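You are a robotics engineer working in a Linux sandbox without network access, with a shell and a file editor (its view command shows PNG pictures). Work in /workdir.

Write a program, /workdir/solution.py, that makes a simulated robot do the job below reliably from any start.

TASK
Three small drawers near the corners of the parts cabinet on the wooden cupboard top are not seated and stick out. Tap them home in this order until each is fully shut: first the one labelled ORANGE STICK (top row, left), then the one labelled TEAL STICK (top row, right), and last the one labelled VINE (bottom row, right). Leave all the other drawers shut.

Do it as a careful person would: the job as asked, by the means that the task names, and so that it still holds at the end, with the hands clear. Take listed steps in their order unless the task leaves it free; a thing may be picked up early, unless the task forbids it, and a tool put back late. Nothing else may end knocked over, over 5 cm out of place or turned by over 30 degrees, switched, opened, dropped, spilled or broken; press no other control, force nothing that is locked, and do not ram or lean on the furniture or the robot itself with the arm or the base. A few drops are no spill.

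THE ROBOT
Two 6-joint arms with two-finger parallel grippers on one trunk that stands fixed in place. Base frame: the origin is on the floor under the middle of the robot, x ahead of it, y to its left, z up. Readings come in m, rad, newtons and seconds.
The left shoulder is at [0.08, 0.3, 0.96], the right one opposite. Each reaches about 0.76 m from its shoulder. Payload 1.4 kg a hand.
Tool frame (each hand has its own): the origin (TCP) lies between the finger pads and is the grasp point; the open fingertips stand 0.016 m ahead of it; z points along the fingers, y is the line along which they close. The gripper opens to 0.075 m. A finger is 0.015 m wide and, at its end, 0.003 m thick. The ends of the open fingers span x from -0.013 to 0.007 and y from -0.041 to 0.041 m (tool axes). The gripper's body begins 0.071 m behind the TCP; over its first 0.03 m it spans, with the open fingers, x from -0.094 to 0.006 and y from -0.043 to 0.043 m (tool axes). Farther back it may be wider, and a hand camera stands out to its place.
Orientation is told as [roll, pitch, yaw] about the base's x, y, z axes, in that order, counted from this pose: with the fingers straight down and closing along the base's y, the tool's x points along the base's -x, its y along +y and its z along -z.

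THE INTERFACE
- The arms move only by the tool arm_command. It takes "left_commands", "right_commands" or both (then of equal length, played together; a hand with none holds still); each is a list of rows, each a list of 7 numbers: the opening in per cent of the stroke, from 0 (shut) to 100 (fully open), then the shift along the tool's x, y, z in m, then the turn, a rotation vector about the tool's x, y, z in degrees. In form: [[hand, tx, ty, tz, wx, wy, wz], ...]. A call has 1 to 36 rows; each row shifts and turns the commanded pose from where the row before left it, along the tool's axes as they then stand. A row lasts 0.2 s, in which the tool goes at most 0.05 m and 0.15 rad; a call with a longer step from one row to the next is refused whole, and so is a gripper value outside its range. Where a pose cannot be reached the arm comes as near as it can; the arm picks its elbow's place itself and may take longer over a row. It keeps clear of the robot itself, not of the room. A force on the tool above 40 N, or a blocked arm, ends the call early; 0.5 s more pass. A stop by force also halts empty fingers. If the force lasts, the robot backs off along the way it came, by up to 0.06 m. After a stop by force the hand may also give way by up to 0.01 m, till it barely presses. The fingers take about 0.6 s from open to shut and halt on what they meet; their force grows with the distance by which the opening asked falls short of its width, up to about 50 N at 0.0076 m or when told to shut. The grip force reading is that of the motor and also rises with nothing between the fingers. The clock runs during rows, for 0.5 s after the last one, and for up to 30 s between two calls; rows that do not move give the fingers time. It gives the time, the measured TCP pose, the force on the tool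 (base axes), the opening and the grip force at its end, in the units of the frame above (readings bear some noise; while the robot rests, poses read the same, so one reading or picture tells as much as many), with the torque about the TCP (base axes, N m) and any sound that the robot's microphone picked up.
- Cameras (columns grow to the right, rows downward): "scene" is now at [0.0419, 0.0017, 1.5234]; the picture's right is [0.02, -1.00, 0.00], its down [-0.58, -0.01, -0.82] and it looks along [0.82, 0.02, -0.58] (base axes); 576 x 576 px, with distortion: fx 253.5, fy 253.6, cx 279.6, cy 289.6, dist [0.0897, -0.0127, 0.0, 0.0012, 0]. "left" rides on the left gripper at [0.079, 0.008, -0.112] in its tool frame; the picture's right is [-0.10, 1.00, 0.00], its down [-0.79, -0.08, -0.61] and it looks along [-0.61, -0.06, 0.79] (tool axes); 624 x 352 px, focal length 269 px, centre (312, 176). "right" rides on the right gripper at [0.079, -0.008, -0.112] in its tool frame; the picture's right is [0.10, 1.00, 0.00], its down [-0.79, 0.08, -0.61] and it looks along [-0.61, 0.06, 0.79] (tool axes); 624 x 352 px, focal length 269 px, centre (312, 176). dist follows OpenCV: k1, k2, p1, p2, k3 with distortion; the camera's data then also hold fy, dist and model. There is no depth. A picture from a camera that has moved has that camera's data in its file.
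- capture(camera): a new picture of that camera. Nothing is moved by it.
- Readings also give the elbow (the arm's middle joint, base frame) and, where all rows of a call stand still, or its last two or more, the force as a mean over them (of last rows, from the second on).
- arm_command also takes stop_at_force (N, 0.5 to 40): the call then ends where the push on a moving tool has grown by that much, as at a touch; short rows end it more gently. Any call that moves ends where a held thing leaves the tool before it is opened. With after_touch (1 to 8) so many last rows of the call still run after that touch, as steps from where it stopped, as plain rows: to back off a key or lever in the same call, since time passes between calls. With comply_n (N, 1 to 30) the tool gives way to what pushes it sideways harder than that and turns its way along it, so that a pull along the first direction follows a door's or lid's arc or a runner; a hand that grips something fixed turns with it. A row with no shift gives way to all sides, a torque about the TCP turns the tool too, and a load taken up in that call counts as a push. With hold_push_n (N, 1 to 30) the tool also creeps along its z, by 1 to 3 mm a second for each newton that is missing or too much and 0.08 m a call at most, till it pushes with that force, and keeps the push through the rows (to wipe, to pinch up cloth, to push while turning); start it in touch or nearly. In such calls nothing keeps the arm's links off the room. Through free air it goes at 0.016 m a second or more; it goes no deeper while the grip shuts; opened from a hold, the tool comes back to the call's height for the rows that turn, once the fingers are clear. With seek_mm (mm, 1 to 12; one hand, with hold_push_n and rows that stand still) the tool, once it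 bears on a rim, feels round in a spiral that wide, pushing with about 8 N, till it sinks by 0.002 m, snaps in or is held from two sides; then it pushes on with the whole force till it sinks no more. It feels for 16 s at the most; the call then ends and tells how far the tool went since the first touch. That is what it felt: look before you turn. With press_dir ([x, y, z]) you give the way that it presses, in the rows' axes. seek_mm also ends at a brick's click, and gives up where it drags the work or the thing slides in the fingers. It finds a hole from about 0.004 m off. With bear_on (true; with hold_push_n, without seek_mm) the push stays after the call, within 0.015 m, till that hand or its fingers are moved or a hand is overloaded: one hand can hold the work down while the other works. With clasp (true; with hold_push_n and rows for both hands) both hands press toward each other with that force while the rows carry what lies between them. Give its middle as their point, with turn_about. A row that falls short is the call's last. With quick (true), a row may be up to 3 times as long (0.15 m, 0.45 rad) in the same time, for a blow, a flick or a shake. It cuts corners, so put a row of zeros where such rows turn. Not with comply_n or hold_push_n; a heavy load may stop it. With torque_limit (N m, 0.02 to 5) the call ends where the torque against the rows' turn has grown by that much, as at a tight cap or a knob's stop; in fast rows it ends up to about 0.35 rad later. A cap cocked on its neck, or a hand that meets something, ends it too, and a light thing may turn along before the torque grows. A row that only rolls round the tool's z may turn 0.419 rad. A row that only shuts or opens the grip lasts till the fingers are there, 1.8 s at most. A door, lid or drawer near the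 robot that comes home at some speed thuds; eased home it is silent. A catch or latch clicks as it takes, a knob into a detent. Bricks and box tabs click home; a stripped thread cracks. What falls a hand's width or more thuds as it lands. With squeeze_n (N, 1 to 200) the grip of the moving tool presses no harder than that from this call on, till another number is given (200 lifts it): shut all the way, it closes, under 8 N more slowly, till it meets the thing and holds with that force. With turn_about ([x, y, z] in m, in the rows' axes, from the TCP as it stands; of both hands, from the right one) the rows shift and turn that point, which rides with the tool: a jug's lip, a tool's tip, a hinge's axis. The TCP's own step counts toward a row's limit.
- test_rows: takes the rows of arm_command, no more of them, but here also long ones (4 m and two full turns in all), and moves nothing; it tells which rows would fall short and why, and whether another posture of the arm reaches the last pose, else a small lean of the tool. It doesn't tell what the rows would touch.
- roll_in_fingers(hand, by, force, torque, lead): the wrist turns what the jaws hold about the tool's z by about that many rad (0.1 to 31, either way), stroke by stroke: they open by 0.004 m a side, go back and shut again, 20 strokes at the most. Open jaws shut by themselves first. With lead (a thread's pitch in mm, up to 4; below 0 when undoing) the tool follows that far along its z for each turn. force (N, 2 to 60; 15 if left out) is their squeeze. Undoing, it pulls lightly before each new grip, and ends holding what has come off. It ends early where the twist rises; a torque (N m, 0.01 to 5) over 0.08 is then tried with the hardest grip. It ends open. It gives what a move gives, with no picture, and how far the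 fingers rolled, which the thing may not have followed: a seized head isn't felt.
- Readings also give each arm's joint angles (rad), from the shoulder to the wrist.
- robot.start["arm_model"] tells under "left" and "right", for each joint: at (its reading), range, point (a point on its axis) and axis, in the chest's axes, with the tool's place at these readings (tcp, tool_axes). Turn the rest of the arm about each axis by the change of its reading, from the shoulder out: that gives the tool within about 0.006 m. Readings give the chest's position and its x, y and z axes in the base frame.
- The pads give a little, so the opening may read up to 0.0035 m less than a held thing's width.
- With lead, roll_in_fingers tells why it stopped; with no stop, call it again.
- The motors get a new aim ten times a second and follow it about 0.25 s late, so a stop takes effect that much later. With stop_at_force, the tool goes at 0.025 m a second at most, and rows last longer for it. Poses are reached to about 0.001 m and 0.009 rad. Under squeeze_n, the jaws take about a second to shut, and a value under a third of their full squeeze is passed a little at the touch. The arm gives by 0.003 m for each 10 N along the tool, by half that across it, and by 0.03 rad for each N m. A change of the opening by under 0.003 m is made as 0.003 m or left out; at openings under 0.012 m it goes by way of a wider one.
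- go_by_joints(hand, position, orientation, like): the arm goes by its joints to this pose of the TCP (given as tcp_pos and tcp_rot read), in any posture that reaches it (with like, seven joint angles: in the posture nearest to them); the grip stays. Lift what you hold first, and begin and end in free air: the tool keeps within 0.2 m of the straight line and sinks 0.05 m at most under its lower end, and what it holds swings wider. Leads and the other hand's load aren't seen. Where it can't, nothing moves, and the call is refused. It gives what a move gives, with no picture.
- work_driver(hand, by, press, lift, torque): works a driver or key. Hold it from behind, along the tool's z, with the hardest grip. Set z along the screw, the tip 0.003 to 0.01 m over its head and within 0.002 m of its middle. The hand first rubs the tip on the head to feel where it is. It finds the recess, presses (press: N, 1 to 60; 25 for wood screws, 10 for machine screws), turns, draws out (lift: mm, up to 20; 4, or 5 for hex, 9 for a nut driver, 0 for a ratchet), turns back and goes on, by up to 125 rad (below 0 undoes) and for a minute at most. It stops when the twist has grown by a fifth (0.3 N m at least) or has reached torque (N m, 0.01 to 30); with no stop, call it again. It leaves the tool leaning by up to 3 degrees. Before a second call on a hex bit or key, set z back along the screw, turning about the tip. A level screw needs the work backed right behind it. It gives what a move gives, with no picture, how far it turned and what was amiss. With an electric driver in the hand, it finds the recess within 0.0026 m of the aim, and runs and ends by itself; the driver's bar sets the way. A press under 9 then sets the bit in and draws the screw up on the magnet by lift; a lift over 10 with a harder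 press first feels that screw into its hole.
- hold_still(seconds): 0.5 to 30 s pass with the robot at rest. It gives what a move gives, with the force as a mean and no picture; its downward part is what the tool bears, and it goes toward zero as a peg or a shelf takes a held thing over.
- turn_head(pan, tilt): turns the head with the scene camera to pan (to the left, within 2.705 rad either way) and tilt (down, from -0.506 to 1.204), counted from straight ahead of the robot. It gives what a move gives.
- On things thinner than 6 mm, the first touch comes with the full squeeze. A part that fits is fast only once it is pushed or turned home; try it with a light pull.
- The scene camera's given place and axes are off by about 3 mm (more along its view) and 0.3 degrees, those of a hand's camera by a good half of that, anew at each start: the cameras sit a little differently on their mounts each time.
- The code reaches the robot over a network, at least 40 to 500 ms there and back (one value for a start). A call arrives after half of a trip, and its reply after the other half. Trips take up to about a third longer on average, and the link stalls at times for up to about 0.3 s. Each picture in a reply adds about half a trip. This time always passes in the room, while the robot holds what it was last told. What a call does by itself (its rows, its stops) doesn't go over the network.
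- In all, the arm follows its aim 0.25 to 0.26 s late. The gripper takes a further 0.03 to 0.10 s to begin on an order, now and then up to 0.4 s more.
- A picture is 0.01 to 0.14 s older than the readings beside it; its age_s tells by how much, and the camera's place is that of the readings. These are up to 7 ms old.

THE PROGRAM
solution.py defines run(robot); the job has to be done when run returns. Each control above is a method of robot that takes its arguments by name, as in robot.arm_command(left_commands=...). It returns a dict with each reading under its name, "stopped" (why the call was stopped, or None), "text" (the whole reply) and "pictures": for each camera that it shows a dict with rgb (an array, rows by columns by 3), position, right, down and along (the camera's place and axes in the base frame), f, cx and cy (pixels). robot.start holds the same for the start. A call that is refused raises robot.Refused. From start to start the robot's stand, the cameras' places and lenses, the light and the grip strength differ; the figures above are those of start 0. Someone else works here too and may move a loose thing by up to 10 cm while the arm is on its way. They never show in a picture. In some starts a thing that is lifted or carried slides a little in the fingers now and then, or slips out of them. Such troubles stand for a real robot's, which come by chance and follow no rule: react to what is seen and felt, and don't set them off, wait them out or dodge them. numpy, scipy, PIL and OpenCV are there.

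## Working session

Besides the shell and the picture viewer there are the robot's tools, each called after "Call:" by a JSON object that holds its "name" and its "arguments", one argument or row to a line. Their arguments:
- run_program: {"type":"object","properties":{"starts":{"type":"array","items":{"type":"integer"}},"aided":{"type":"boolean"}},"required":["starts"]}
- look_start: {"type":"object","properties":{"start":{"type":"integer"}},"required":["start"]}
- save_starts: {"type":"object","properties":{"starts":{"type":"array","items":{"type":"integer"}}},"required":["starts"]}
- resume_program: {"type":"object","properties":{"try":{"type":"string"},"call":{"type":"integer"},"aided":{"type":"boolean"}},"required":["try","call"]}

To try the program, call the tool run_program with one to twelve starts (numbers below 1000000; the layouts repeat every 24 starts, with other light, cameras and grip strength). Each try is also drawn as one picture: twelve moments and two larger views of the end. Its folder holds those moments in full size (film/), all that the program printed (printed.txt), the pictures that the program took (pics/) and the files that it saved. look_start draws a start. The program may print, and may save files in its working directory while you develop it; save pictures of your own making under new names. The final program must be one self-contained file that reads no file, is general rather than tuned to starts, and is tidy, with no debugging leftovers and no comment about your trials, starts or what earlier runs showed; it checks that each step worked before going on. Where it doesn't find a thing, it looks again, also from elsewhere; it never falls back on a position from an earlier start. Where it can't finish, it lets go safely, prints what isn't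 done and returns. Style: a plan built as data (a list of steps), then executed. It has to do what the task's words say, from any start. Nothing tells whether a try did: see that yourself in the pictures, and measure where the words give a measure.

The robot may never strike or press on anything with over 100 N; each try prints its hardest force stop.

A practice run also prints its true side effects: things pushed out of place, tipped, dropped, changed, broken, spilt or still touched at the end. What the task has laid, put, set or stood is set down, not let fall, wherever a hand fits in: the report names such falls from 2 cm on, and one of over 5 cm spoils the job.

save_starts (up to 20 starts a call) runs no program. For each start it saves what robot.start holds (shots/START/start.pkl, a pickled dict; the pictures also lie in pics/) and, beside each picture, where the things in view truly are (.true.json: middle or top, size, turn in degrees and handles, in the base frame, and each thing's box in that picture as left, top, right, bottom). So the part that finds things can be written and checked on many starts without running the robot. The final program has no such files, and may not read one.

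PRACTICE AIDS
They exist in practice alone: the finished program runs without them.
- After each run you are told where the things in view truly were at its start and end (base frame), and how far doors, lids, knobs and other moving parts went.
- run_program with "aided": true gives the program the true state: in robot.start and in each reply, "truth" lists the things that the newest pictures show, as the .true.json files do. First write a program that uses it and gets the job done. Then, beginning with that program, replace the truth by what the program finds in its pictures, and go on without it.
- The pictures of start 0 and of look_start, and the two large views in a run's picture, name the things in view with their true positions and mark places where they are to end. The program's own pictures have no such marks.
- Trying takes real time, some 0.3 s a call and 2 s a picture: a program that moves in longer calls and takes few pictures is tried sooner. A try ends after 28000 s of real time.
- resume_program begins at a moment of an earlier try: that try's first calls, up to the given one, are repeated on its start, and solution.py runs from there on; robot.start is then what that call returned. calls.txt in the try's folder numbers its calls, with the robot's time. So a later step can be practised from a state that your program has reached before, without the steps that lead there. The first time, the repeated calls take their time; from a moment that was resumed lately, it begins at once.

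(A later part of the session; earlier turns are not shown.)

Call:
{"name": "run_program", "arguments": {
  "starts": [2,3,4,7,15,18],
  "aided": true
}}

```text
start 2: the program ran to its end; ended at 185 s after 75 calls; force stops 0; side effects: none; picture: runs/005_start2/film.png
truly, at the start (base frame, m): orange stick drawer middle [0.666, 0.191, 1.224], slid to 0.06 (shut 0.0, open 0.15); teal stick drawer middle [0.666, -0.351, 1.224], slid to 0.06 (shut 0.0, open 0.15); vine drawer middle [0.666, -0.351, 0.927], slid to 0.06 (shut 0.0, open 0.15); tape drawer middle [0.533, -0.38, 0.755], slid to 0.0 (shut 0.0, open 0.27); toner drawer middle [0.533, 0.22, 0.755], slid to 0.0 (shut 0.0, open 0.27); ink cartridge middle [0.52, -0.56, 0.923], turned -90.0 degrees; charcoal stick middle [0.715, -0.346, 0.901], turned -91.0 degrees; dip pens drawer middle [0.726, 0.372, 0.927], slid to 0.0 (shut 0.0, open 0.15); stumps drawer middle [0.726, 0.191, 0.927], slid to 0.0 (shut 0.0, open 0.15); wedges drawer middle [0.726, -0.17, 0.927], slid to 0.0 (shut 0.0, open 0.15); charcoal stick middle [0.747, -0.346, 0.901], turned -91.0 degrees; teal drawer middle [0.726, -0.351, 1.026], slid to 0.0 (shut 0.0, open 0.15); red drawer middle [0.726, 0.372, 1.026], slid to 0.0 (shut 0.0, open 0.15)
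truly, at the end (base frame, m): orange stick drawer middle [0.726, 0.191, 1.224], slid to -0.0 (shut 0.0, open 0.15); teal stick drawer middle [0.726, -0.351, 1.224], slid to -0.0 (shut 0.0, open 0.15); vine drawer middle [0.716, -0.351, 0.927], slid to 0.0103 (shut 0.0, open 0.15); toner drawer middle [0.533, 0.22, 0.755], slid to 0.0 (shut 0.0, open 0.27); ink cartridge middle [0.52, -0.56, 0.923], turned -90.0 degrees; tape drawer middle [0.533, -0.38, 0.755], slid to 0.0 (shut 0.0, open 0.27); teal drawer middle [0.726, -0.351, 1.026], slid to 0.0 (shut 0.0, open 0.15); pink drawer middle [0.726, -0.351, 1.125], slid to -0.0 (shut 0.0, open 0.15); green drawer middle [0.726, -0.17, 1.026], slid to 0.0 (shut 0.0, open 0.15); dip pens drawer middle [0.726, 0.372, 0.927], slid to 0.0 (shut 0.0, open 0.15); white drawer middle [0.726, -0.17, 1.125], slid to 0.0 (shut 0.0, open 0.15)
truly, parts that move: orange stick drawer slides from 0 (shut) to 150 (open) mm: 60 at the start, -0 to 60 on the way, -0 at the end; teal stick drawer slides from 0 (shut) to 150 (open) mm: 60 at the start, -0 to 60 on the way, -0 at the end; vine drawer slides from 0 (shut) to 150 (open) mm: 60 at the start, 10.3 to 60 on the way, 10.3 at the end; tape drawer slides from 0 (shut) to 270 (open) mm: 0 at the start, 0 to 0 on the way, 0 at the end; toner drawer slides from 0 (shut) to 270 (open) mm: 0 at the start, 0 to 0 on the way, 0 at the end; dip pens drawer slides from 0 (shut) to 150 (open) mm: 0 at the start, 0 to 0 on the way, 0 at the end; stumps drawer slides from 0 (shut) to 150 (open) mm: 0 at the start, 0 to 0 on the way, 0 at the end; wedges drawer slides from 0 (shut) to 150 (open) mm: 0 at the start, 0 to 0 on the way, 0 at the end
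     0.109 -0.009] [0.8, -0.5, 2.6] [0.01, 0.1, 0.06]  []
right t 133.0 [ 0.5956 -0.3488  0.9614] err [-36.1   2.2  -0.6] [ 0.001  0.11  -0.012] [-6.7, 0.2, 0.0] [-0.01, -0.11, 0.1]  []
right t 134.7 [ 0.5841 -0.3488  0.966 ] err [-27.6   2.2  -4. ] [ 0.001  0.112 -0.013] [5.0, -0.3, -1.3] [-0.04, -0.09, 0.05]  []
right t 138.4 [ 0.4433 -0.4014  1.1272] err [-13.2   4.6   8.4] [ 0.008  0.124 -0.017] [-0.4, 1.5, -2.5] [0.02, -0.04, -0.08]  []
   cap 12 right [0.0486]
right t 141.4 [ 0.5359 -0.3489  0.968 ] err [-30.8   2.1   6. ] [ 0.     0.108 -0.009] [-3.6, -1.5, 2.1] [0.01, 0.08, 0.1]  []
right t 145.2 [ 0.6103 -0.3486  0.9594] err [-34.4   2.4  -2.6] [-0.001  0.108 -0.012] [-6.8, -0.3, 1.0] [-0.04, -0.09, 0.09]  []
right t 146.9 [ 0.5958 -0.35    0.9617] err [-28.9   1.   -8.3] [-0.001  0.119 -0.014] [7.4, -0.7, -1.9] [-0.01, -0.02, -0.03]  []
right t 150.6 [ 0.4443 -0.4029  1.1274] err [-12.2   3.1   8.6] [ 0.008  0.124 -0.017] [0.3, 1.0, -1.8] [-0.02, -0.05, -0.06]  []
   cap 13 right [0.0339]
right t 153.8 [ 0.5441 -0.3493  0.9599] err [-35.6   1.7  -2.1] [ 0.001  0.13  -0.009] [-4.6, -1.8, 0.8] [0.0, 0.16, 0.08]  []
right t 157.3 [ 0.6132 -0.3497  0.959 ] err [-36.5   1.3  -3. ] [ 0.     0.112 -0.009] [-7.7, -0.5, 0.2] [0.01, -0.08, 0.13]  []
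right t 159.1 [ 0.6006 -0.3497  0.9635] err [-29.1   1.3  -6.5] [ 0.001  0.117 -0.009] [4.8, -1.2, -1.3] [-0.05, -0.01, 0.06]  []
right t 163.0 [ 0.4436 -0.4023  1.1272] err [-12.9   3.7   8.4] [ 0.008  0.124 -0.017] [0.3, 1.4, -2.5] [-0.04, -0.03, -0.05]  []
   cap 14 right [0.0311]
right t 166.2 [ 0.5461 -0.3488  0.9612] err [-38.6   2.2  -0.8] [ 0.001  0.128 -0.009] [-5.0, -1.1, 0.8] [-0.02, 0.14, 0.09]  []
right t 169.1 [ 0.6062 -0.3487  0.9598] err [-33.5   2.3  -2.2] [ 0.     0.105 -0.009] [-8.2, 0.1, 0.6] [-0.02, -0.09, 0.04]  []
right t 174.2 [ 0.634  -0.3501  0.957 ] err [-37.7   0.9  -5. ] [ 0.001  0.11  -0.013] [-6.3, 0.2, 0.9] [0.02, 0.02, 0.06]  []
right t 175.1 [ 0.634  -0.3501  0.9571] err [-37.7   0.9  -4.9] [ 0.001  0.11  -0.013] [-7.0, 0.0, 1.0] [-0.01, 0.03, 0.03]  []
right t 176.8 [ 0.6187 -0.3492  0.9578] err [-33.    1.8 -12.2] [-0.001  0.124 -0.012] [4.7, -0.9, -1.8] [0.0, -0.07, 0.04]  []
right t 180.7 [ 0.4424 -0.4021  1.1286] err [-14.1   3.9   9.8] [ 0.008  0.125 -0.017] [0.9, 0.9, -2.2] [0.01, -0.02, -0.04]  []
   cap 15 right [0.0103]
right t 184.5 [ 0.3136 -0.3116  1.0529] err [  5.5 -14.1 168.2] [-0.163 -0.071  0.255] [-2.0, -0.2, -2.7] [-0.04, -0.08, 0.06]  []
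   cap 16 scene []

start 3: the program ran to its end; ended at 176 s after 75 calls; force stops 0; side effects: none; picture: runs/005_start3/film.png
truly, at the start (base frame, m): orange stick drawer middle [0.666, 0.291, 1.224], slid to 0.06 (shut 0.0, open 0.15); teal stick drawer middle [0.666, -0.251, 1.224], slid to 0.06 (shut 0.0, open 0.15); vine drawer middle [0.666, -0.251, 0.927], slid to 0.06 (shut 0.0, open 0.15); tape drawer middle [0.533, -0.28, 0.755], slid to 0.0 (shut 0.0, open 0.27); toner drawer middle [0.533, 0.32, 0.755], slid to 0.0 (shut 0.0, open 0.27); ink cartridge middle [0.52, -0.46, 0.923], turned -90.0 degrees; charcoal stick middle [0.715, -0.246, 0.901], turned -91.0 degrees; stumps drawer middle [0.726, 0.291, 0.927], slid to 0.0 (shut 0.0, open 0.15); vinyl drawer middle [0.726, -0.432, 0.927], slid to 0.0 (shut 0.0, open 0.15); orange drawer middle [0.726, 0.291, 1.026], slid to 0.0 (shut 0.0, open 0.15); charcoal stick middle [0.747, -0.246, 0.901], turned -91.0 degrees; teal drawer middle [0.726, -0.251, 1.026], slid to 0.0 (shut 0.0, open 0.15)
truly, at the end (base frame, m): orange stick drawer middle [0.726, 0.291, 1.224], slid to -0.0 (shut 0.0, open 0.15); teal stick drawer middle [0.726, -0.251, 1.224], slid to -0.0 (shut 0.0, open 0.15); vine drawer middle [0.724, -0.251, 0.927], slid to 0.0017 (shut 0.0, open 0.15); ink cartridge middle [0.52, -0.46, 0.923], turned -90.0 degrees; tape drawer middle [0.533, -0.28, 0.755], slid to 0.0 (shut 0.0, open 0.27); toner drawer middle [0.533, 0.32, 0.755], slid to 0.0 (shut 0.0, open 0.27); orange drawer middle [0.726, 0.291, 1.026], slid to 0.0 (shut 0.0, open 0.15); brown drawer middle [0.726, 0.291, 1.125], slid to -0.0 (shut 0.0, open 0.15); teal drawer middle [0.726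, -0.251, 1.026], slid to 0.0 (shut 0.0, open 0.15); stumps drawer middle [0.726, 0.291, 0.927], slid to 0.0 (shut 0.0, open 0.15); pink drawer middle [0.726, -0.251, 1.125], slid to -0.0 (shut 0.0, open 0.15); blue drawer middle [0.726, -0.432, 1.026], slid to 0.0 (shut 0.0, open 0.15)
truly, parts that move: orange stick drawer slides from 0 (shut) to 150 (open) mm: 60 at the start, -0 to 60 on the way, -0 at the end; teal stick drawer slides from 0 (shut) to 150 (open) mm: 60 at the start, -0 to 60 on the way, -0 at the end; vine drawer slides from 0 (shut) to 150 (open) mm: 60 at the start, 1.7 to 60 on the way, 1.7 at the end; tape drawer slides from 0 (shut) to 270 (open) mm: 0 at the start, 0 to 0 on the way, 0 at the end; toner drawer slides from 0 (shut) to 270 (open) mm: 0 at the start, 0 to 0 on the way, 0 at the end; stumps drawer slides from 0 (shut) to 150 (open) mm: 0 at the start, 0 to 0 on the way, 0 at the end; vinyl drawer slides from 0 (shut) to 150 (open) mm: 0 at the start, 0 to 0 on the way, 0 at the end; orange drawer slides from 0 (shut) to 150 (open) mm: 0 at the start, 0 to 0 on the way, 0 at the end
1.6  13.2] [-0.014  0.059 -0.004] [-0.7, -1.2, 2.7] [-0.04, 0.08, 0.07]  []
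right t 125.4 [ 0.609  -0.2511  0.9671] err [-22.7  -0.1   5.1] [-0.007  0.063 -0.014] [-13.4, -1.3, 1.5] [0.09, -0.1, 0.06]  []
right t 127.0 [ 0.5977 -0.2519  0.9697] err [-14.   -0.9  -0.3] [-0.009  0.068 -0.012] [4.8, 0.8, -0.9] [0.04, -0.01, -0.04]  []
right t 130.6 [ 0.4498 -0.3025  1.1237] err [-6.7  3.5  4.9] [-0.009  0.073 -0.009] [0.0, 2.2, -2.7] [0.03, -0.05, -0.05]  []
   cap 12 right [0.0395]
right t 133.4 [ 0.5454 -0.2538  0.9666] err [-21.3  -2.8   4.6] [-0.016  0.077 -0.002] [-5.9, -2.1, 1.4] [-0.06, 0.14, 0.1]  []
right t 137.1 [ 0.6216 -0.2516  0.9658] err [-23.1  -0.6   3.8] [-0.007  0.065 -0.014] [-9.6, -0.7, 2.6] [0.09, -0.12, 0.05]  []
right t 138.7 [ 0.6102 -0.2526  0.9674] err [-14.5  -1.6  -2.6] [-0.009  0.072 -0.013] [4.7, 1.6, -1.0] [0.05, 0.06, -0.03]  []
right t 142.3 [ 0.4517 -0.3038  1.1267] err [-4.8  2.2  7.9] [-0.009  0.072 -0.009] [0.7, 0.9, -2.0] [0.06, -0.07, -0.01]  []
   cap 13 right [0.027]
right t 145.5 [ 0.5587 -0.2545  0.9658] err [-21.   -3.5   3.8] [-0.016  0.075 -0.   ] [-5.5, -2.1, 0.2] [-0.07, 0.06, 0.06]  []
right t 148.9 [ 0.6273 -0.2521  0.9667] err [-22.4  -1.1   4.7] [-0.007  0.065 -0.012] [-13.3, -1.9, 2.0] [0.12, -0.1, 0.08]  []
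right t 150.5 [ 0.6138 -0.2527  0.9666] err [-15.9  -1.7  -3.4] [-0.01   0.077 -0.009] [4.3, 1.3, -1.1] [0.03, 0.09, -0.01]  []
right t 154.3 [ 0.452  -0.305   1.1261] err [-4.5  1.   7.3] [-0.009  0.071 -0.009] [-0.2, 1.1, -1.7] [0.04, -0.11, -0.06]  []
   cap 14 right [0.021]
right t 157.3 [ 0.5631 -0.2536  0.965 ] err [-21.6  -2.6   3. ] [-0.016  0.075 -0.   ] [-5.2, -1.8, 0.7] [-0.05, 0.13, 0.04]  []
right t 160.1 [ 0.6195 -0.2516  0.9656] err [-20.2  -0.6   3.6] [-0.003  0.056 -0.011] [-6.4, -1.5, 0.3] [0.02, -0.05, -0.05]  []
right t 165.1 [ 0.6465 -0.2518  0.9661] err [-25.2  -0.8   4.1] [-0.004  0.061 -0.018] [-9.4, -0.2, 1.9] [0.08, -0.12, 0.01]  []
right t 165.9 [ 0.6465 -0.2518  0.9662] err [-25.2  -0.8   4.2] [-0.006  0.06  -0.017] [-9.0, -0.3, 2.9] [0.08, 0.05, -0.01]  []
right t 167.5 [ 0.6347 -0.2526  0.9643] err [-17.   -1.6  -5.7] [-0.008  0.075 -0.014] [6.4, 2.1, 0.1] [0.01, 0.04, -0.06]  []
right t 171.3 [ 0.447  -0.3043  1.1271] err [-9.5  1.7  8.3] [-0.009  0.074 -0.009] [0.3, 0.9, -2.2] [-0.01, -0.08, -0.07]  []
   cap 15 right [0.0017]
right t 175.4 [ 0.3007 -0.2963  1.0342] err [ -5.6   2.4 149.9] [-0.06  -0.     0.081] [-0.7, 1.2, 1.3] [-0.06, -0.01, 0.0]  []
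   cap 16 scene []

start 4: the program ran to its end; ended at 184 s after 75 calls; force stops 0; side effects: none; picture: runs/005_start4/film.png
truly, at the start (base frame, m): orange stick drawer middle [0.666, 0.241, 1.224], slid to 0.06 (shut 0.0, open 0.15); teal stick drawer middle [0.666, -0.301, 1.224], slid to 0.06 (shut 0.0, open 0.15); vine drawer middle [0.666, -0.301, 0.927], slid to 0.06 (shut 0.0, open 0.15); toner drawer middle [0.533, 0.27, 0.755], slid to 0.0 (shut 0.0, open 0.27); tape drawer middle [0.533, -0.33, 0.755], slid to 0.0 (shut 0.0, open 0.27); ink cartridge middle [0.52, -0.51, 0.923], turned -90.0 degrees; charcoal stick middle [0.715, -0.296, 0.901], turned -91.0 degrees; stumps drawer middle [0.726, 0.241, 0.927], slid to 0.0 (shut 0.0, open 0.15); dip pens drawer middle [0.726, 0.422, 0.927], slid to 0.0 (shut 0.0, open 0.15); charcoal stick middle [0.747, -0.296, 0.901], turned -91.0 degrees; teal drawer middle [0.726, -0.301, 1.026], slid to 0.0 (shut 0.0, open 0.15); orange drawer middle [0.726, 0.241, 1.026], slid to 0.0 (shut 0.0, open 0.15)
truly, at the end (base frame, m): orange stick drawer middle [0.726, 0.241, 1.224], slid to -0.0 (shut 0.0, open 0.15); teal stick drawer middle [0.726, -0.301, 1.224], slid to -0.0 (shut 0.0, open 0.15); vine drawer middle [0.722, -0.301, 0.927], slid to 0.0038 (shut 0.0, open 0.15); toner drawer middle [0.533, 0.27, 0.755], slid to 0.0 (shut 0.0, open 0.27); ink cartridge middle [0.52, -0.51, 0.923], turned -90.0 degrees; tape drawer middle [0.533, -0.33, 0.755], slid to 0.0 (shut 0.0, open 0.27); teal drawer middle [0.726, -0.301, 1.026], slid to 0.0 (shut 0.0, open 0.15); pink drawer middle [0.726, -0.301, 1.125], slid to -0.0 (shut 0.0, open 0.15); stumps drawer middle [0.726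, 0.241, 0.927], slid to 0.0 (shut 0.0, open 0.15); dip pens drawer middle [0.726, 0.422, 0.927], slid to 0.0 (shut 0.0, open 0.15)
truly, parts that move: orange stick drawer slides from 0 (shut) to 150 (open) mm: 60 at the start, -0 to 60 on the way, -0 at the end; teal stick drawer slides from 0 (shut) to 150 (open) mm: 60 at the start, -0 to 60 on the way, -0 at the end; vine drawer slides from 0 (shut) to 150 (open) mm: 60 at the start, 3.8 to 60 on the way, 3.8 at the end; toner drawer slides from 0 (shut) to 270 (open) mm: 0 at the start, 0 to 0 on the way, 0 at the end; tape drawer slides from 0 (shut) to 270 (open) mm: 0 at the start, 0 to 0 on the way, 0 at the end; stumps drawer slides from 0 (shut) to 150 (open) mm: 0 at the start, 0 to 0 on the way, 0 at the end; dip pens drawer slides from 0 (shut) to 150 (open) mm: 0 at the start, 0 to 0 on the way, 0 at the end; teal drawer slides from 0 (shut) to 150 (open) mm: 0 at the start, 0 to 0 on the way, 0 at the end
7  0.073 -0.005] [-0.3, -0.5, 3.3] [-0.05, 0.13, 0.11]  []
right t 132.9 [ 0.6078 -0.2998  0.9627] err [-23.9   1.2   0.7] [ 0.     0.07  -0.014] [-6.6, -0.2, 0.5] [0.01, -0.07, -0.01]  []
right t 134.6 [ 0.5936 -0.3011  0.9687] err [-18.1  -0.1  -1.3] [-0.001  0.073 -0.014] [5.0, 0.7, -0.9] [0.01, -0.07, -0.05]  []
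right t 138.3 [ 0.4484 -0.3542  1.1245] err [-8.1  1.8  5.7] [-0.001  0.086 -0.014] [-0.2, 1.7, -1.8] [0.02, -0.03, -0.07]  []
   cap 12 right [0.0407]
right t 141.2 [ 0.5433 -0.3028  0.966 ] err [-23.4  -1.8   4. ] [-0.009  0.084 -0.005] [-3.8, -0.9, 0.8] [-0.04, 0.12, 0.02]  []
right t 145.0 [ 0.6183 -0.3     0.9628] err [-26.4   1.    0.8] [-0.003  0.07  -0.012] [-5.9, -0.2, 0.3] [0.04, -0.12, -0.03]  []
right t 146.6 [ 0.6061 -0.3009  0.9678] err [-18.6   0.1  -2.2] [-0.005  0.075 -0.011] [5.5, -0.1, -1.4] [0.03, -0.03, -0.03]  []
right t 150.3 [ 0.449  -0.3542  1.1248] err [-7.5  1.8  6. ] [-0.001  0.088 -0.014] [0.6, 1.4, -3.1] [0.02, -0.06, -0.06]  []
   cap 13 right [0.0301]
right t 153.4 [ 0.5549 -0.302   0.9644] err [-24.8  -1.    2.4] [-0.009  0.089 -0.005] [-3.8, -2.3, 0.2] [-0.04, 0.11, 0.09]  []
right t 156.9 [ 0.6248 -0.2989  0.9642] err [-24.9   2.1   2.2] [-0.005  0.073 -0.01 ] [-7.3, -1.0, 0.5] [0.05, -0.04, 0.03]  []
right t 158.6 [ 0.6115 -0.3003  0.9655] err [-18.2   0.7  -4.5] [-0.007  0.082 -0.011] [8.8, 1.7, -3.0] [-0.01, -0.02, -0.01]  []
right t 162.4 [ 0.448  -0.3533  1.1273] err [-8.5  2.7  8.5] [-0.001  0.084 -0.014] [-0.4, 0.3, -3.3] [0.03, -0.09, -0.04]  []
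   cap 14 right [0.0237]
right t 165.6 [ 0.5587 -0.303   0.9622] err [-26.   -2.    0.2] [-0.009  0.091 -0.006] [-4.9, -1.4, 0.4] [-0.02, 0.13, 0.08]  []
right t 168.4 [ 0.6159 -0.2993  0.964 ] err [-23.8   1.7   2. ] [-0.007  0.068 -0.009] [-5.9, -1.0, -0.4] [-0.02, -0.06, -0.03]  []
right t 173.5 [ 0.6445 -0.2998  0.9624] err [-27.2   1.2   0.4] [-0.005  0.072 -0.013] [-7.6, 0.2, 0.7] [0.05, -0.11, -0.03]  []
right t 174.4 [ 0.6445 -0.2998  0.9624] err [-27.2   1.2   0.4] [-0.005  0.072 -0.013] [-6.1, 0.9, 0.4] [-0.01, -0.01, -0.04]  []
right t 176.0 [ 0.6308 -0.301   0.9622] err [-20.9   0.   -7.8] [-0.006  0.085 -0.013] [5.8, 0.6, -2.0] [0.0, 0.02, -0.06]  []
right t 179.9 [ 0.4463 -0.3531  1.1273] err [-10.2   2.9   8.5] [-0.001  0.086 -0.012] [1.5, 1.4, -2.3] [-0.01, -0.08, -0.01]  []
   cap 15 right [0.0038]
right t 184.0 [ 0.302  -0.3048  1.0393] err [ -3.8  -2.  155.3] [-0.092 -0.025  0.123] [-0.1, 0.8, 1.3] [-0.02, -0.03, 0.06]  []
   cap 16 scene []

start 7: the program ran to its end; ended at 174 s after 75 calls; force stops 0; side effects: none; picture: runs/005_start7/film.png
truly, at the start (base frame, m): orange stick drawer middle [0.666, 0.241, 1.224], slid to 0.06 (shut 0.0, open 0.15); teal stick drawer middle [0.666, -0.301, 1.224], slid to 0.06 (shut 0.0, open 0.15); vine drawer middle [0.666, -0.301, 0.927], slid to 0.06 (shut 0.0, open 0.15); tape drawer middle [0.533, -0.33, 0.755], slid to 0.0 (shut 0.0, open 0.27); toner drawer middle [0.533, 0.27, 0.755], slid to 0.0 (shut 0.0, open 0.27); ink cartridge middle [0.52, -0.51, 0.923], turned -90.0 degrees; charcoal stick middle [0.715, -0.296, 0.901], turned -91.0 degrees; stumps drawer middle [0.726, 0.241, 0.927], slid to 0.0 (shut 0.0, open 0.15); charcoal stick middle [0.747, -0.296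, 0.901], turned -91.0 degrees; dip pens drawer middle [0.726, 0.422, 0.927], slid to 0.0 (shut 0.0, open 0.15); teal drawer middle [0.726, -0.301, 1.026], slid to 0.0 (shut 0.0, open 0.15); orange drawer middle [0.726, 0.241, 1.026], slid to 0.0 (shut 0.0, open 0.15)
truly, at the end (base frame, m): orange stick drawer middle [0.726, 0.241, 1.224], slid to -0.0 (shut 0.0, open 0.15); teal stick drawer middle [0.726, -0.301, 1.224], slid to -0.0 (shut 0.0, open 0.15); vine drawer middle [0.721, -0.301, 0.927], slid to 0.0051 (shut 0.0, open 0.15); toner drawer middle [0.533, 0.27, 0.755], slid to 0.0 (shut 0.0, open 0.27); ink cartridge middle [0.52, -0.51, 0.923], turned -90.0 degrees; tape drawer middle [0.533, -0.33, 0.755], slid to 0.0 (shut 0.0, open 0.27); teal drawer middle [0.726, -0.301, 1.026], slid to 0.0 (shut 0.0, open 0.15); pink drawer middle [0.726, -0.301, 1.125], slid to -0.0 (shut 0.0, open 0.15); stumps drawer middle [0.726, 0.241, 0.927], slid to 0.0 (shut 0.0, open 0.15); dip pens drawer middle [0.726, 0.422, 0.927], slid to 0.0 (shut 0.0, open 0.15); orange drawer middle [0.726, 0.241, 1.026], slid to 0.0 (shut 0.0, open 0.15)
truly, parts that move: orange stick drawer slides from 0 (shut) to 150 (open) mm: 60 at the start, -0 to 60 on the way, -0 at the end; teal stick drawer slides from 0 (shut) to 150 (open) mm: 60 at the start, -0 to 60 on the way, -0 at the end; vine drawer slides from 0 (shut) to 150 (open) mm: 60 at the start, 5.1 to 60 on the way, 5.1 at the end; tape drawer slides from 0 (shut) to 270 (open) mm: 0 at the start, 0 to 0 on the way, 0 at the end; toner drawer slides from 0 (shut) to 270 (open) mm: 0 at the start, 0 to 0 on the way, 0 at the end; stumps drawer slides from 0 (shut) to 150 (open) mm: 0 at the start, 0 to 0 on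 the way, 0 at the end; dip pens drawer slides from 0 (shut) to 150 (open) mm: 0 at the start, 0 to 0 on the way, 0 at the end; teal drawer slides from 0 (shut) to 150 (open) mm: 0 at the start, 0 to 0 on the way, 0 at the end
8] [-0.005  0.063 -0.006] [0.8, -0.2, 3.9] [-0.02, 0.13, 0.05]  []
right t 124.2 [ 0.608  -0.2997  0.9693] err [-23.7   1.3   7.3] [-0.001  0.063 -0.019] [-8.1, 0.5, 1.0] [0.1, -0.1, -0.01]  []
right t 125.8 [ 0.5954 -0.3006  0.9751] err [-16.3   0.4   5.1] [-0.001  0.065 -0.02 ] [4.3, 1.5, -0.5] [-0.03, -0.05, -0.02]  []
right t 129.4 [ 0.4497 -0.3542  1.1316] err [-6.8  1.8 12.8] [-0.002  0.075 -0.017] [-0.2, 1.7, -2.7] [-0.02, -0.06, -0.07]  []
   cap 12 right [0.0441]
right t 132.1 [ 0.5442 -0.3016  0.9718] err [-22.5  -0.6   9.8] [-0.009  0.079 -0.006] [-4.2, -2.0, 0.9] [-0.01, 0.17, 0.02]  []
right t 135.9 [ 0.6211 -0.3014  0.9701] err [-23.6  -0.4   8.1] [-0.002  0.067 -0.018] [-8.7, 1.0, -0.1] [-0.01, -0.15, -0.09]  []
right t 137.5 [ 0.6079 -0.3026  0.9726] err [-16.8  -1.6   2.6] [-0.003  0.074 -0.016] [3.5, 0.0, -1.2] [0.01, -0.05, -0.05]  []
right t 141.1 [ 0.4489 -0.3544  1.1316] err [-7.6  1.6 12.8] [-0.001  0.08  -0.016] [0.0, 0.3, -2.2] [-0.02, -0.07, -0.08]  []
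   cap 13 right [0.0309]
right t 144.0 [ 0.5561 -0.3027  0.9677] err [-23.6  -1.7   5.7] [-0.009  0.089 -0.004] [-4.2, -1.6, 0.5] [-0.03, 0.13, 0.02]  []
right t 147.3 [ 0.6253 -0.3016  0.9679] err [-24.4  -0.6   5.9] [-0.004  0.072 -0.016] [-8.0, -1.0, 0.6] [0.01, -0.12, 0.08]  []
right t 148.9 [ 0.6138 -0.3024  0.9736] err [-15.9  -1.4   3.6] [-0.005  0.07  -0.014] [5.2, 0.6, -0.9] [0.05, -0.01, -0.05]  []
right t 152.7 [ 0.4488 -0.3539  1.1316] err [-7.7  2.1 12.8] [-0.001  0.081 -0.016] [-0.5, 0.4, -3.1] [0.02, -0.02, -0.08]  []
   cap 14 right [0.0268]
right t 155.6 [ 0.5602 -0.3033  0.9681] err [-24.5  -2.3   6.1] [-0.007  0.086 -0.003] [-4.9, -0.3, 0.7] [-0.06, 0.14, 0.05]  []
right t 158.4 [ 0.6183 -0.3016  0.9695] err [-21.4  -0.6   7.5] [-0.005  0.065 -0.012] [-5.8, -0.5, -0.1] [-0.01, -0.08, -0.03]  []
right t 163.4 [ 0.6469 -0.301   0.9694] err [-24.8   0.    7.4] [-0.005  0.065 -0.015] [-8.4, -0.8, 0.6] [0.02, -0.12, 0.05]  []
right t 164.2 [ 0.6469 -0.301   0.9694] err [-24.8   0.    7.4] [-0.005  0.065 -0.015] [-8.3, -0.2, 0.7] [0.05, 0.0, -0.01]  []
right t 165.8 [ 0.6331 -0.3017  0.9704] err [-18.6  -0.7   0.4] [-0.004  0.075 -0.014] [7.5, 0.5, -0.6] [0.0, 0.04, -0.03]  []
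right t 169.6 [ 0.4483 -0.3536  1.1304] err [-8.2  2.4 11.6] [-0.001  0.08  -0.014] [0.0, 0.0, -2.8] [0.01, -0.04, -0.05]  []
   cap 15 right [0.0051]
right t 174.1 [ 0.3073 -0.3063  1.0436] err [  2.2  -3.6 160. ] [-0.115 -0.047  0.166] [1.7, -0.6, 3.0] [-0.07, 0.05, 0.07]  []
   cap 16 scene []

start 15: the program ran to its end; ended at 174 s after 75 calls; force stops 0; side effects: none; picture: runs/005_start15/film.png
truly, at the start (base frame, m): orange stick drawer middle [0.666, 0.191, 1.224], slid to 0.06 (shut 0.0, open 0.15); teal stick drawer middle [0.666, -0.351, 1.224], slid to 0.06 (shut 0.0, open 0.15); vine drawer middle [0.666, -0.351, 0.927], slid to 0.06 (shut 0.0, open 0.15); toner drawer middle [0.533, 0.22, 0.755], slid to 0.0 (shut 0.0, open 0.27); tape drawer middle [0.533, -0.38, 0.755], slid to 0.0 (shut 0.0, open 0.27); ink cartridge middle [0.52, -0.56, 0.923], turned -90.0 degrees; charcoal stick middle [0.715, -0.346, 0.901], turned -91.0 degrees; dip pens drawer middle [0.726, 0.372, 0.927], slid to 0.0 (shut 0.0, open 0.15); stumps drawer middle [0.726, 0.191, 0.927], slid to 0.0 (shut 0.0, open 0.15); wedges drawer middle [0.726, -0.17, 0.927], slid to 0.0 (shut 0.0, open 0.15); charcoal stick middle [0.747, -0.346, 0.901], turned -91.0 degrees; red drawer middle [0.726, 0.372, 1.026], slid to 0.0 (shut 0.0, open 0.15); teal drawer middle [0.726, -0.351, 1.026], slid to 0.0 (shut 0.0, open 0.15)
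truly, at the end (base frame, m): orange stick drawer middle [0.726, 0.191, 1.224], slid to -0.0 (shut 0.0, open 0.15); teal stick drawer middle [0.726, -0.351, 1.224], slid to -0.0 (shut 0.0, open 0.15); vine drawer middle [0.719, -0.351, 0.927], slid to 0.0068 (shut 0.0, open 0.15); toner drawer middle [0.533, 0.22, 0.755], slid to 0.0 (shut 0.0, open 0.27); ink cartridge middle [0.52, -0.56, 0.923], turned -90.0 degrees; tape drawer middle [0.533, -0.38, 0.755], slid to 0.0 (shut 0.0, open 0.27); teal drawer middle [0.726, -0.351, 1.026], slid to 0.0 (shut 0.0, open 0.15); pink drawer middle [0.726, -0.351, 1.125], slid to -0.0 (shut 0.0, open 0.15); dip pens drawer middle [0.726, 0.372, 0.927], slid to 0.0 (shut 0.0, open 0.15); stumps drawer middle [0.726, 0.191, 0.927], slid to 0.0 (shut 0.0, open 0.15); green drawer middle [0.726, -0.17, 1.026], slid to 0.0 (shut 0.0, open 0.15); red drawer middle [0.726, 0.372, 1.026], slid to 0.0 (shut 0.0, open 0.15); white drawer middle [0.726, -0.17, 1.125], slid to 0.0 (shut 0.0, open 0.15)
truly, parts that move: orange stick drawer slides from 0 (shut) to 150 (open) mm: 60 at the start, -0 to 60 on the way, -0 at the end; teal stick drawer slides from 0 (shut) to 150 (open) mm: 60 at the start, -0 to 60 on the way, -0 at the end; vine drawer slides from 0 (shut) to 150 (open) mm: 60 at the start, 6.8 to 60 on the way, 6.8 at the end; toner drawer slides from 0 (shut) to 270 (open) mm: 0 at the start, 0 to 0 on the way, 0 at the end; tape drawer slides from 0 (shut) to 270 (open) mm: 0 at the start, 0 to 0 on the way, 0 at the end; dip pens drawer slides from 0 (shut) to 150 (open) mm: 0 at the start, 0 to 0 on the way, 0 at the end; stumps drawer slides from 0 (shut) to 150 (open) mm: 0 at the start, 0 to 0 on the way, 0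 at the end; wedges drawer slides from 0 (shut) to 150 (open) mm: 0 at the start, 0 to 0 on the way, 0 at the end
[ 0.     0.065 -0.005] [0.0, -0.5, 2.2] [-0.04, 0.11, 0.03]  []
right t 125.2 [ 0.6094 -0.3533  0.9729] err [-22.3  -2.3  10.9] [-0.002  0.07  -0.009] [-9.7, -0.5, 1.2] [-0.04, -0.12, 0.06]  []
right t 126.8 [ 0.5977 -0.353   0.976 ] err [-14.  -2.   6.] [-0.002  0.07  -0.011] [5.2, 0.5, -0.6] [0.0, -0.04, -0.02]  []
right t 130.3 [ 0.4515 -0.4065  1.1303] err [-5.  -0.5 11.5] [ 0.006  0.08  -0.014] [0.6, 0.7, -2.7] [-0.02, -0.05, -0.07]  []
   cap 12 right [0.0453]
right t 133.0 [ 0.5492 -0.3526  0.9774] err [-17.5  -1.6  15.4] [ 0.     0.067 -0.005] [-3.6, -1.3, 1.3] [-0.01, 0.15, 0.07]  []
right t 136.7 [ 0.6224 -0.3538  0.9723] err [-22.3  -2.8  10.3] [-0.002  0.068 -0.011] [-9.9, 0.5, 1.5] [-0.03, -0.04, 0.15]  []
right t 138.3 [ 0.6104 -0.3537  0.9738] err [-14.3  -2.7   3.8] [-0.002  0.075 -0.011] [5.4, -0.1, -1.9] [0.0, -0.05, -0.03]  []
right t 141.9 [ 0.4512 -0.406   1.1317] err [-5.3 -0.  12.9] [ 0.005  0.077 -0.014] [0.6, 1.3, -2.2] [-0.03, -0.07, -0.07]  []
   cap 13 right [0.0324]
right t 144.8 [ 0.56   -0.3532  0.9711] err [-19.7  -2.2   9.1] [ 0.     0.08  -0.006] [-3.6, -0.5, 1.2] [-0.02, 0.14, 0.07]  []
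right t 148.2 [ 0.6279 -0.3541  0.9722] err [-21.8  -3.1  10.2] [ 0.     0.073 -0.005] [-9.9, 0.5, 1.7] [-0.02, -0.15, 0.12]  []
right t 149.7 [ 0.6149 -0.3536  0.9727] err [-14.8  -2.6   2.7] [ 0.     0.083 -0.007] [4.5, -0.7, -0.1] [-0.01, 0.0, 0.05]  []
right t 153.5 [ 0.4512 -0.4075  1.1325] err [-5.3 -1.5 13.7] [ 0.006  0.077 -0.014] [-1.2, 1.0, -3.1] [-0.01, -0.06, -0.05]  []
   cap 14 right [0.0268]
right t 156.4 [ 0.5621 -0.3526  0.9701] err [-22.6  -1.6   8.1] [ 0.     0.084 -0.005] [-5.1, -1.0, 0.6] [-0.03, 0.14, 0.07]  []
right t 159.2 [ 0.6202 -0.3538  0.9718] err [-19.5  -2.8   9.8] [ 0.     0.061 -0.005] [-5.0, -0.5, -0.1] [-0.02, -0.06, 0.05]  []
right t 164.2 [ 0.648  -0.3541  0.9714] err [-23.7  -3.1   9.4] [-0.002  0.07  -0.007] [-10.0, 0.3, 1.2] [-0.06, -0.12, 0.13]  []
right t 164.9 [ 0.648  -0.3541  0.9714] err [-23.7  -3.1   9.4] [-0.002  0.07  -0.007] [-8.8, 0.4, 2.1] [-0.01, -0.05, 0.14]  []
right t 166.5 [ 0.6343 -0.354   0.9701] err [-17.4  -3.    0.1] [-0.002  0.082 -0.007] [7.5, -0.5, -0.7] [-0.01, 0.03, 0.03]  []
right t 170.3 [ 0.4491 -0.4067  1.1314] err [-7.4 -0.7 12.6] [ 0.005  0.079 -0.016] [-0.6, 0.6, -0.7] [-0.02, -0.04, -0.08]  []
   cap 15 right [0.0068]
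right t 174.0 [ 0.3093 -0.3106  1.0459] err [  3.9 -11.8 161.4] [-0.105 -0.054  0.154] [-2.8, 0.3, -1.5] [-0.05, -0.02, -0.01]  []
   cap 16 scene []

start 18: the program ran to its end; ended at 187 s after 75 calls; force stops 0; side effects: none; picture: runs/005_start18/film.png
truly, at the start (base frame, m): orange stick drawer middle [0.666, 0.241, 1.224], slid to 0.06 (shut 0.0, open 0.15); teal stick drawer middle [0.666, -0.301, 1.224], slid to 0.06 (shut 0.0, open 0.15); vine drawer middle [0.666, -0.301, 0.927], slid to 0.06 (shut 0.0, open 0.15); tape drawer middle [0.533, -0.33, 0.755], slid to 0.0 (shut 0.0, open 0.27); toner drawer middle [0.533, 0.27, 0.755], slid to 0.0 (shut 0.0, open 0.27); ink cartridge middle [0.52, -0.51, 0.923], turned -90.0 degrees; charcoal stick middle [0.715, -0.296, 0.901], turned -91.0 degrees; stumps drawer middle [0.726, 0.241, 0.927], slid to 0.0 (shut 0.0, open 0.15); dip pens drawer middle [0.726, 0.422, 0.927], slid to 0.0 (shut 0.0, open 0.15); charcoal stick middle [0.747, -0.296, 0.901], turned -91.0 degrees; teal drawer middle [0.726, -0.301, 1.026], slid to 0.0 (shut 0.0, open 0.15); orange drawer middle [0.726, 0.241, 1.026], slid to 0.0 (shut 0.0, open 0.15)
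truly, at the end (base frame, m): orange stick drawer middle [0.726, 0.241, 1.224], slid to -0.0 (shut 0.0, open 0.15); teal stick drawer middle [0.726, -0.301, 1.224], slid to -0.0 (shut 0.0, open 0.15); vine drawer middle [0.726, -0.301, 0.927], slid to -0.0 (shut 0.0, open 0.15); toner drawer middle [0.533, 0.27, 0.755], slid to 0.0 (shut 0.0, open 0.27); ink cartridge middle [0.52, -0.51, 0.923], turned -90.0 degrees; tape drawer middle [0.533, -0.33, 0.755], slid to 0.0 (shut 0.0, open 0.27); teal drawer middle [0.726, -0.301, 1.026], slid to 0.0 (shut 0.0, open 0.15); pink drawer middle [0.726, -0.301, 1.125], slid to -0.0 (shut 0.0, open 0.15); stumps drawer middle [0.726, 0.241, 0.927], slid to 0.0 (shut 0.0, open 0.15); dip pens drawer middle [0.726, 0.422, 0.927], slid to 0.0 (shut 0.0, open 0.15); green drawer middle [0.726, -0.12, 1.026], slid to 0.0 (shut 0.0, open 0.15); orange drawer middle [0.726, 0.241, 1.026], slid to 0.0 (shut 0.0, open 0.15); blue drawer middle [0.726, -0.482, 1.026], slid to 0.0 (shut 0.0, open 0.15)
truly, parts that move: orange stick drawer slides from 0 (shut) to 150 (open) mm: 60 at the start, -0 to 60 on the way, -0 at the end; teal stick drawer slides from 0 (shut) to 150 (open) mm: 60 at the start, -0 to 60 on the way, -0 at the end; vine drawer slides from 0 (shut) to 150 (open) mm: 60 at the start, -0 to 60 on the way, -0 at the end; tape drawer slides from 0 (shut) to 270 (open) mm: 0 at the start, 0 to 0 on the way, 0 at the end; toner drawer slides from 0 (shut) to 270 (open) mm: 0 at the start, 0 to 0 on the way, 0 at the end; stumps drawer slides from 0 (shut) to 150 (open) mm: 0 at the start, 0 to 0 on the way, 0 at the end; dip pens drawer slides from 0 (shut) to 150 (open) mm: 0 at the start, 0 to 0 on the way, 0 at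 the end; teal drawer slides from 0 (shut) to 150 (open) mm: 0 at the start, 0 to 0 on the way, 0 at the end
[-0.007  0.013 -0.004] [-0.6, -0.7, 2.5] [-0.05, 0.1, 0.04]  []
right t 132.5 [ 0.6244 -0.2992  0.9692] err [-7.3  1.8  7.2] [-0.004  0.012 -0.014] [-8.6, 0.6, 1.5] [0.05, -0.1, 0.03]  []
right t 134.2 [ 0.6109 -0.3001  0.9707] err [-0.8  0.9  0.7] [-0.003  0.019 -0.012] [4.4, 0.3, -2.3] [0.0, -0.05, -0.07]  []
right t 137.9 [ 0.4568 -0.3532  1.12  ] err [0.3 2.8 1.2] [ 0.     0.023 -0.01 ] [-0.2, 0.5, -3.2] [0.03, -0.06, -0.05]  []
   cap 12 right [0.0334]
right t 141.0 [ 0.5597 -0.302   0.9635] err [-7.  -1.   1.5] [-0.011  0.03  -0.004] [-4.4, -0.9, 0.9] [-0.05, 0.15, 0.07]  []
right t 144.8 [ 0.6375 -0.3001  0.9698] err [-7.2  0.9  7.8] [-0.007  0.014 -0.013] [-10.3, 0.1, 1.2] [0.05, -0.16, 0.07]  []
right t 146.5 [ 0.6241 -0.3007  0.9687] err [-0.6  0.3 -1.3] [-0.007  0.026 -0.01 ] [5.2, 0.4, -1.4] [-0.03, 0.08, -0.06]  []
right t 150.3 [ 0.4579 -0.3536  1.1198] err [1.4 2.4 1. ] [ 0.     0.023 -0.011] [0.8, 0.3, -3.3] [0.04, -0.07, -0.07]  []
   cap 13 right [0.0206]
right t 153.5 [ 0.5738 -0.3014  0.9658] err [-5.9 -0.4  3.8] [-0.01   0.027 -0.004] [-4.1, -0.6, 0.0] [-0.04, 0.08, 0.08]  []
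right t 157.0 [ 0.643  -0.2993  0.9701] err [-6.7  1.7  8.1] [-0.007  0.013 -0.009] [-9.3, -0.5, 1.0] [-0.01, -0.13, 0.07]  []
right t 158.7 [ 0.6287 -0.3002  0.9698] err [-1.   0.8 -0.2] [-0.007  0.025 -0.009] [7.1, 0.2, -0.8] [-0.03, 0.04, -0.02]  []
right t 162.6 [ 0.4566 -0.3526  1.1209] err [0.1 3.4 2.1] [ 0.     0.023 -0.012] [0.8, 1.7, -2.3] [0.0, -0.08, -0.06]  []
   cap 14 right [0.0154]
right t 165.9 [ 0.5774 -0.302   0.9659] err [-7.3 -1.   3.9] [-0.011  0.026 -0.004] [-7.1, -1.4, 0.8] [-0.03, 0.12, 0.04]  []
right t 168.9 [ 0.6342 -0.299   0.9694] err [-5.5  2.   7.4] [-0.007  0.007 -0.007] [-6.4, 0.5, 0.9] [-0.03, -0.07, -0.05]  []
right t 174.2 [ 0.6578 -0.2993  0.9705] err [0.  1.7 8.5] [-0.012  0.023 -0.019] [-0.9, 0.5, 0.8] [-0.01, 0.07, 0.01] stopped in row 22 (right hand) ['heard: thud']
right t 176.8 [ 0.6576 -0.2991  0.9709] err [0.  1.9 8.9] [-0.022  0.051 -0.026] [-0.9, 1.4, 0.9] [0.0, 0.07, -0.03] stopped in row 10 (right hand) []
right t 178.5 [ 0.6404 -0.2994  0.9731] err [2.8 1.6 3.1] [-0.021  0.059 -0.023] [4.9, 0.8, -0.6] [-0.04, 0.02, -0.03]  []
right t 182.4 [ 0.4659 -0.3458  1.1313] err [ 9.4 10.2 12.5] [-0.013  0.054 -0.025] [0.3, 0.6, -1.9] [0.02, -0.05, -0.08]  []
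   cap 15 right [-0.0]
right t 186.5 [ 0.3208 -0.2957  1.0391] err [ 18.    5.2 155.1] [-0.098 -0.043  0.103] [1.0, 1.0, 2.7] [-0.07, 0.02, 0.0]  []
   cap 16 scene []
```

```bash
cd /workdir; cut -c1-330 runs/005_start2/printed.txt | head -64
```

```text
orange stick drawer
left t 5.2 [0.4586 0.2448 1.1757] err [ 2.1 -1.2 -1.9] [0.003 0.007 0.004] [1.4, -1.2, 1.7] [0.02, 0.03, -0.02]  []
   cap 1 left [0.06]
left t 7.6 [0.531  0.1922 1.2578] err [0.2 1.2 1.5] [ 0.005 -0.007 -0.003] [-3.7, 3.9, -6.3] [-0.02, -0.09, -0.08]  []
left t 12.3 [0.6233 0.1917 1.2586] err [-7.5  0.7  2.3] [-0.     0.008  0.012] [-11.0, 1.6, -5.5] [-0.08, -0.09, -0.03]  []
left t 14.0 [0.6152 0.1917 1.2568] err [ 4.4  0.7 -7.5] [0.001 0.014 0.009] [5.5, -2.2, 4.0] [-0.07, 0.03, 0.01]  []
left t 17.4 [0.4588 0.2443 1.1749] err [ 2.3 -1.7 -2.7] [0.004 0.008 0.004] [1.6, -3.6, 1.6] [0.01, 0.06, 0.05]  []
   cap 2 left [0.0197]
left t 19.9 [0.5665 0.1928 1.258 ] err [0.7 1.8 1.7] [-0.001 -0.009 -0.002] [-4.8, 3.8, -4.8] [-0.04, -0.07, -0.05]  []
left t 23.8 [0.6366 0.1917 1.2597] err [-7.2  0.7  3.4] [-0.     0.006  0.01 ] [-3.0, -0.2, 0.1] [-0.03, -0.06, 0.01]  []
left t 25.6 [0.6292 0.1913 1.2568] err [ 5.4  0.3 -7.5] [0.003 0.015 0.007] [6.9, -2.1, 4.9] [-0.03, 0.06, 0.05]  []
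left t 29.1 [0.4588 0.2442 1.1757] err [ 2.3 -1.8 -1.9] [ 0.007  0.008 -0.   ] [2.0, -0.8, 2.9] [0.04, 0.09, -0.04]  []
   cap 3 left [0.0062]
left t 31.6 [0.5793 0.191  1.2574] err [0.5 0.  1.1] [-0.    -0.011 -0.002] [-7.2, 4.0, -6.2] [-0.04, -0.08, 0.0]  []
left t 35.1 [0.6419 0.1887 1.2599] err [-6.9 -2.3  3.6] [-0.     0.007  0.007] [-11.1, 3.1, -5.3] [-0.09, -0.04, -0.11]  []
left t 36.8 [0.6333 0.1887 1.256 ] err [ 4.5 -2.3 -8.3] [0.005 0.017 0.004] [5.7, -2.0, 1.4] [0.0, 0.01, -0.05]  []
left t 40.3 [0.4614 0.2434 1.1773] err [ 4.9 -2.6 -0.3] [ 0.007  0.01  -0.   ] [3.6, -1.0, 2.9] [0.0, 0.06, 0.0]  []
   cap 4 left [0.0009]
left t 43.0 [0.5841 0.1906 1.2589] err [ 0.3 -0.4  2.6] [-0.    -0.009 -0.001] [-9.5, 4.5, -7.1] [-0.08, -0.13, -0.07]  []
left t 46.0 [0.6379 0.1889 1.2612] err [-0.9 -2.1  4.9] [-0.007 -0.012  0.004] [-11.4, 4.2, -8.8] [-0.06, -0.1, 0.07]  []
left t 50.0 [0.6441 0.1899 1.2607] err [ 0.  -1.1  4.4] [0.012 0.04  0.011] [3.1, -2.7, 3.7] [0.03, 0.1, 0.05] stopped in row 16 (left hand): []
left t 52.9 [0.649  0.1873 1.2622] err [-21.8  -3.7   5.9] [0.016 0.05  0.007] [-5.1, -0.6, 1.9] [0.04, 0.03, -0.08]  []
left t 54.7 [0.6436 0.19   1.261 ] err [-7.2 -1.  -3.3] [0.014 0.038 0.013] [4.2, -3.4, 2.4] [0.0, 0.03, 0.03]  []
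left t 58.5 [0.4466 0.2466 1.185 ] err [-9.9  0.6  7.4] [0.016 0.034 0.005] [3.1, -0.2, 2.3] [0.07, 0.09, -0.05]  []
   cap 5 left [-0.0]
left t 63.7 [0.2904 0.3045 0.9009] err [-17.    2.4  15.2] [0.011 0.01  0.   ] [1.4, -0.3, 2.7] [0.02, 0.06, 0.0]  []
teal stick drawer
right t 69.2 [ 0.4546 -0.4034  1.1829] err [-1.9  2.6  5.3] [-0.    -0.005 -0.005] [-0.7, 0.7, 1.7] [0.04, 0.09, -0.03]  []
   cap 6 right [0.06]
right t 71.6 [ 0.5294 -0.3506  1.2562] err [-1.4  0.4 -0.1] [-0.005 -0.006  0.007] [-4.3, -0.7, -5.0] [-0.03, -0.17, 0.07]  []
right t 76.3 [ 0.6221 -0.3503  1.257 ] err [-8.7  0.7  0.7] [-0.004  0.013 -0.002] [-11.7, -0.2, -6.3] [-0.06, -0.11, 0.06]  []
right t 78.0 [ 0.6147 -0.3522  1.2583] err [ 3.9 -1.2 -6. ] [-0.003  0.015 -0.003] [7.1, 0.8, 6.0] [-0.05, 0.1, -0.04]  []
right t 81.2 [ 0.4575 -0.4052  1.1753] err [ 1.   0.8 -2.3] [0.007 0.012 0.001] [2.6, 0.1, 2.0] [0.04, 0.05, -0.09]  []
   cap 7 right [0.0182]
right t 83.8 [ 0.5653 -0.3505  1.2582] err [-0.5  0.5  1.9] [-0.006 -0.007  0.007] [-5.9, -1.1, -6.0] [-0.05, -0.08, 0.04]  []
right t 87.7 [ 0.6382 -0.349   1.259 ] err [-5.6  2.   2.7] [-0.004  0.01   0.007] [-9.3, 0.1, -4.9] [-0.04, -0.06, 0.11]  []
right t 89.4 [ 0.6283 -0.349   1.2582] err [ 4.5  2.  -6.1] [-0.004  0.017  0.007] [10.0, -1.6, 6.4] [-0.03, 0.14, 0.07]  []
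right t 92.9 [ 0.4582 -0.4037  1.1767] err [ 1.7  2.3 -0.9] [0.007 0.012 0.002] [2.5, 0.4, 2.7] [0.02, 0.09, -0.05]  []
   cap 8 right [0.0021]
right t 95.6 [ 0.5779 -0.3491  1.2571] err [-0.9  1.9  0.8] [-0.005 -0.007  0.007] [-6.1, -0.3, -6.6] [0.01, -0.13, 0.07]  []
right t 99.1 [ 0.6407 -0.3497  1.2591] err [-8.1  1.3  2.8] [-0.004  0.017  0.007] [-10.7, 0.0, -6.0] [-0.08, -0.08, 0.12]  ['heard: thud']
right t 100.8 [ 0.6327 -0.3495  1.2576] err [ 3.9  1.5 -6.7] [-0.004  0.017  0.007] [7.2, -1.1, 5.7] [-0.03, 0.08, 0.06]  []
right t 104.3 [ 0.4587 -0.4033  1.1759] err [ 2.2  2.7 -1.7] [0.007 0.013 0.   ] [3.3, 0.8, 3.0] [0.02, 0.07, -0.01]  []
   cap 9 right [-0.0]
right t 106.9 [ 0.5831 -0.3507  1.2585] err [-0.7  0.3  2.2] [-0.005 -0.005  0.006] [-7.5, -1.7, -6.3] [-0.06, -0.08, 0.01]  []
right t 109.8 [ 0.638  -0.3496  1.258 ] err [-0.8  1.4  1.7] [-0.005 -0.009  0.007] [-7.1, -0.8, -5.0] [-0.02, -0.08, 0.03]  []
right t 113.4 [ 0.6404 -0.3501  1.2533] err [ 0.   0.9 -3. ] [ 0.     0.066 -0.007] [1.6, -0.6, 1.8] [0.02, 0.15, -0.02] stopped in row 14 (right hand) []
right t 117.3 [ 0.642  -0.3503  1.2482] err [ 0.   0.7 -8.1] [ 0.003  0.137 -0.018] [1.7, 0.6, 2.6] [0.03, 0.16, 0.0] stopped in row 16 (right hand) []
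right t 119.0 [ 0.627  -0.3507  1.2562] err [ 5.   0.3 -8.1] [ 0.003  0.132 -0.017] [2.1, 0.8, 1.4] [0.0, 0.04, -0.03]  []
right t 122.6 [ 0.4505 -0.4003  1.1952] err [-6.   5.7 17.6] [ 0.01   0.127 -0.018] [2.4, 0.2, 3.0] [0.06, 0.1, -0.08]  []
   cap 10 right [-0.0]
vine drawer
right t 125.2 [ 0.4426 -0.4013  1.1363] err [-13.9   4.7  17.5] [ 0.01   0.114 -0.013] [-0.1, 0.6, 2.5] [0.03, 0.06, 0.0]  []
   cap 11 right [0.06]
right t 128.3 [ 0.5014 -0.3481  0.9741] err [-30.3   2.9  12.1] [ 0.     0.109 -0.009] [0.8, -0.5, 2.6] [0.01, 0.1, 0.06]  []
right t 133.0 [ 0.5956 -0.3488  0.9614] err [-36.1   2.2  -0.6] [ 0.001  0.11  -0.012] [-6.7, 0.2, 0.0] [-0.01, -0.11, 0.1]  []
right t 134.7 [ 0.5841 -0.3488  0.966 ] err [-27.6   2.2  -4. ] [ 0.001  0.112 -0.013] [5.0, -0.3, -1.3] [-0.04, -0.09, 0.05]  []
right t 138.4 [ 0.4433 -0.4014  1.1272] err [-13.2   4.6   8.4] [ 0.008  0.124 -0.017] [-0.4, 1.5, -2.5] [0.02, -0.04, -0.08]  []
   cap 12 right [0.0486]
right t 141.4 [ 0.5359 -0.3489  0.968 ] err [-30.8   2.1   6. ] [ 0.     0.108 -0.009] [-3.6, -1.5, 2.1] [0.01, 0.08, 0.1]  []
right t 145.2 [ 0.6103 -0.3486  0.9594] err [-34.4   2.4  -2.6] [-0.001  0.108 -0.012] [-6.8, -0.3, 1.0] [-0.04, -0.09, 0.09]  []
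right t 146.9 [ 0.5958 -0.35    0.9617] err [-28.9   1.   -8.3] [-0.001  0.119 -0.014] [7.4, -0.7, -1.9] [-0.01, -0.02, -0.03]  []
right t 150.6 [ 0.4443 -0.4029  1.1274] err [-12.2   3.1   8.6] [ 0.008  0.124 -0.017] [0.3, 1.0, -1.8] [-0.02, -0.05, -0.06]  []
   cap 13 right [0.0339]
```

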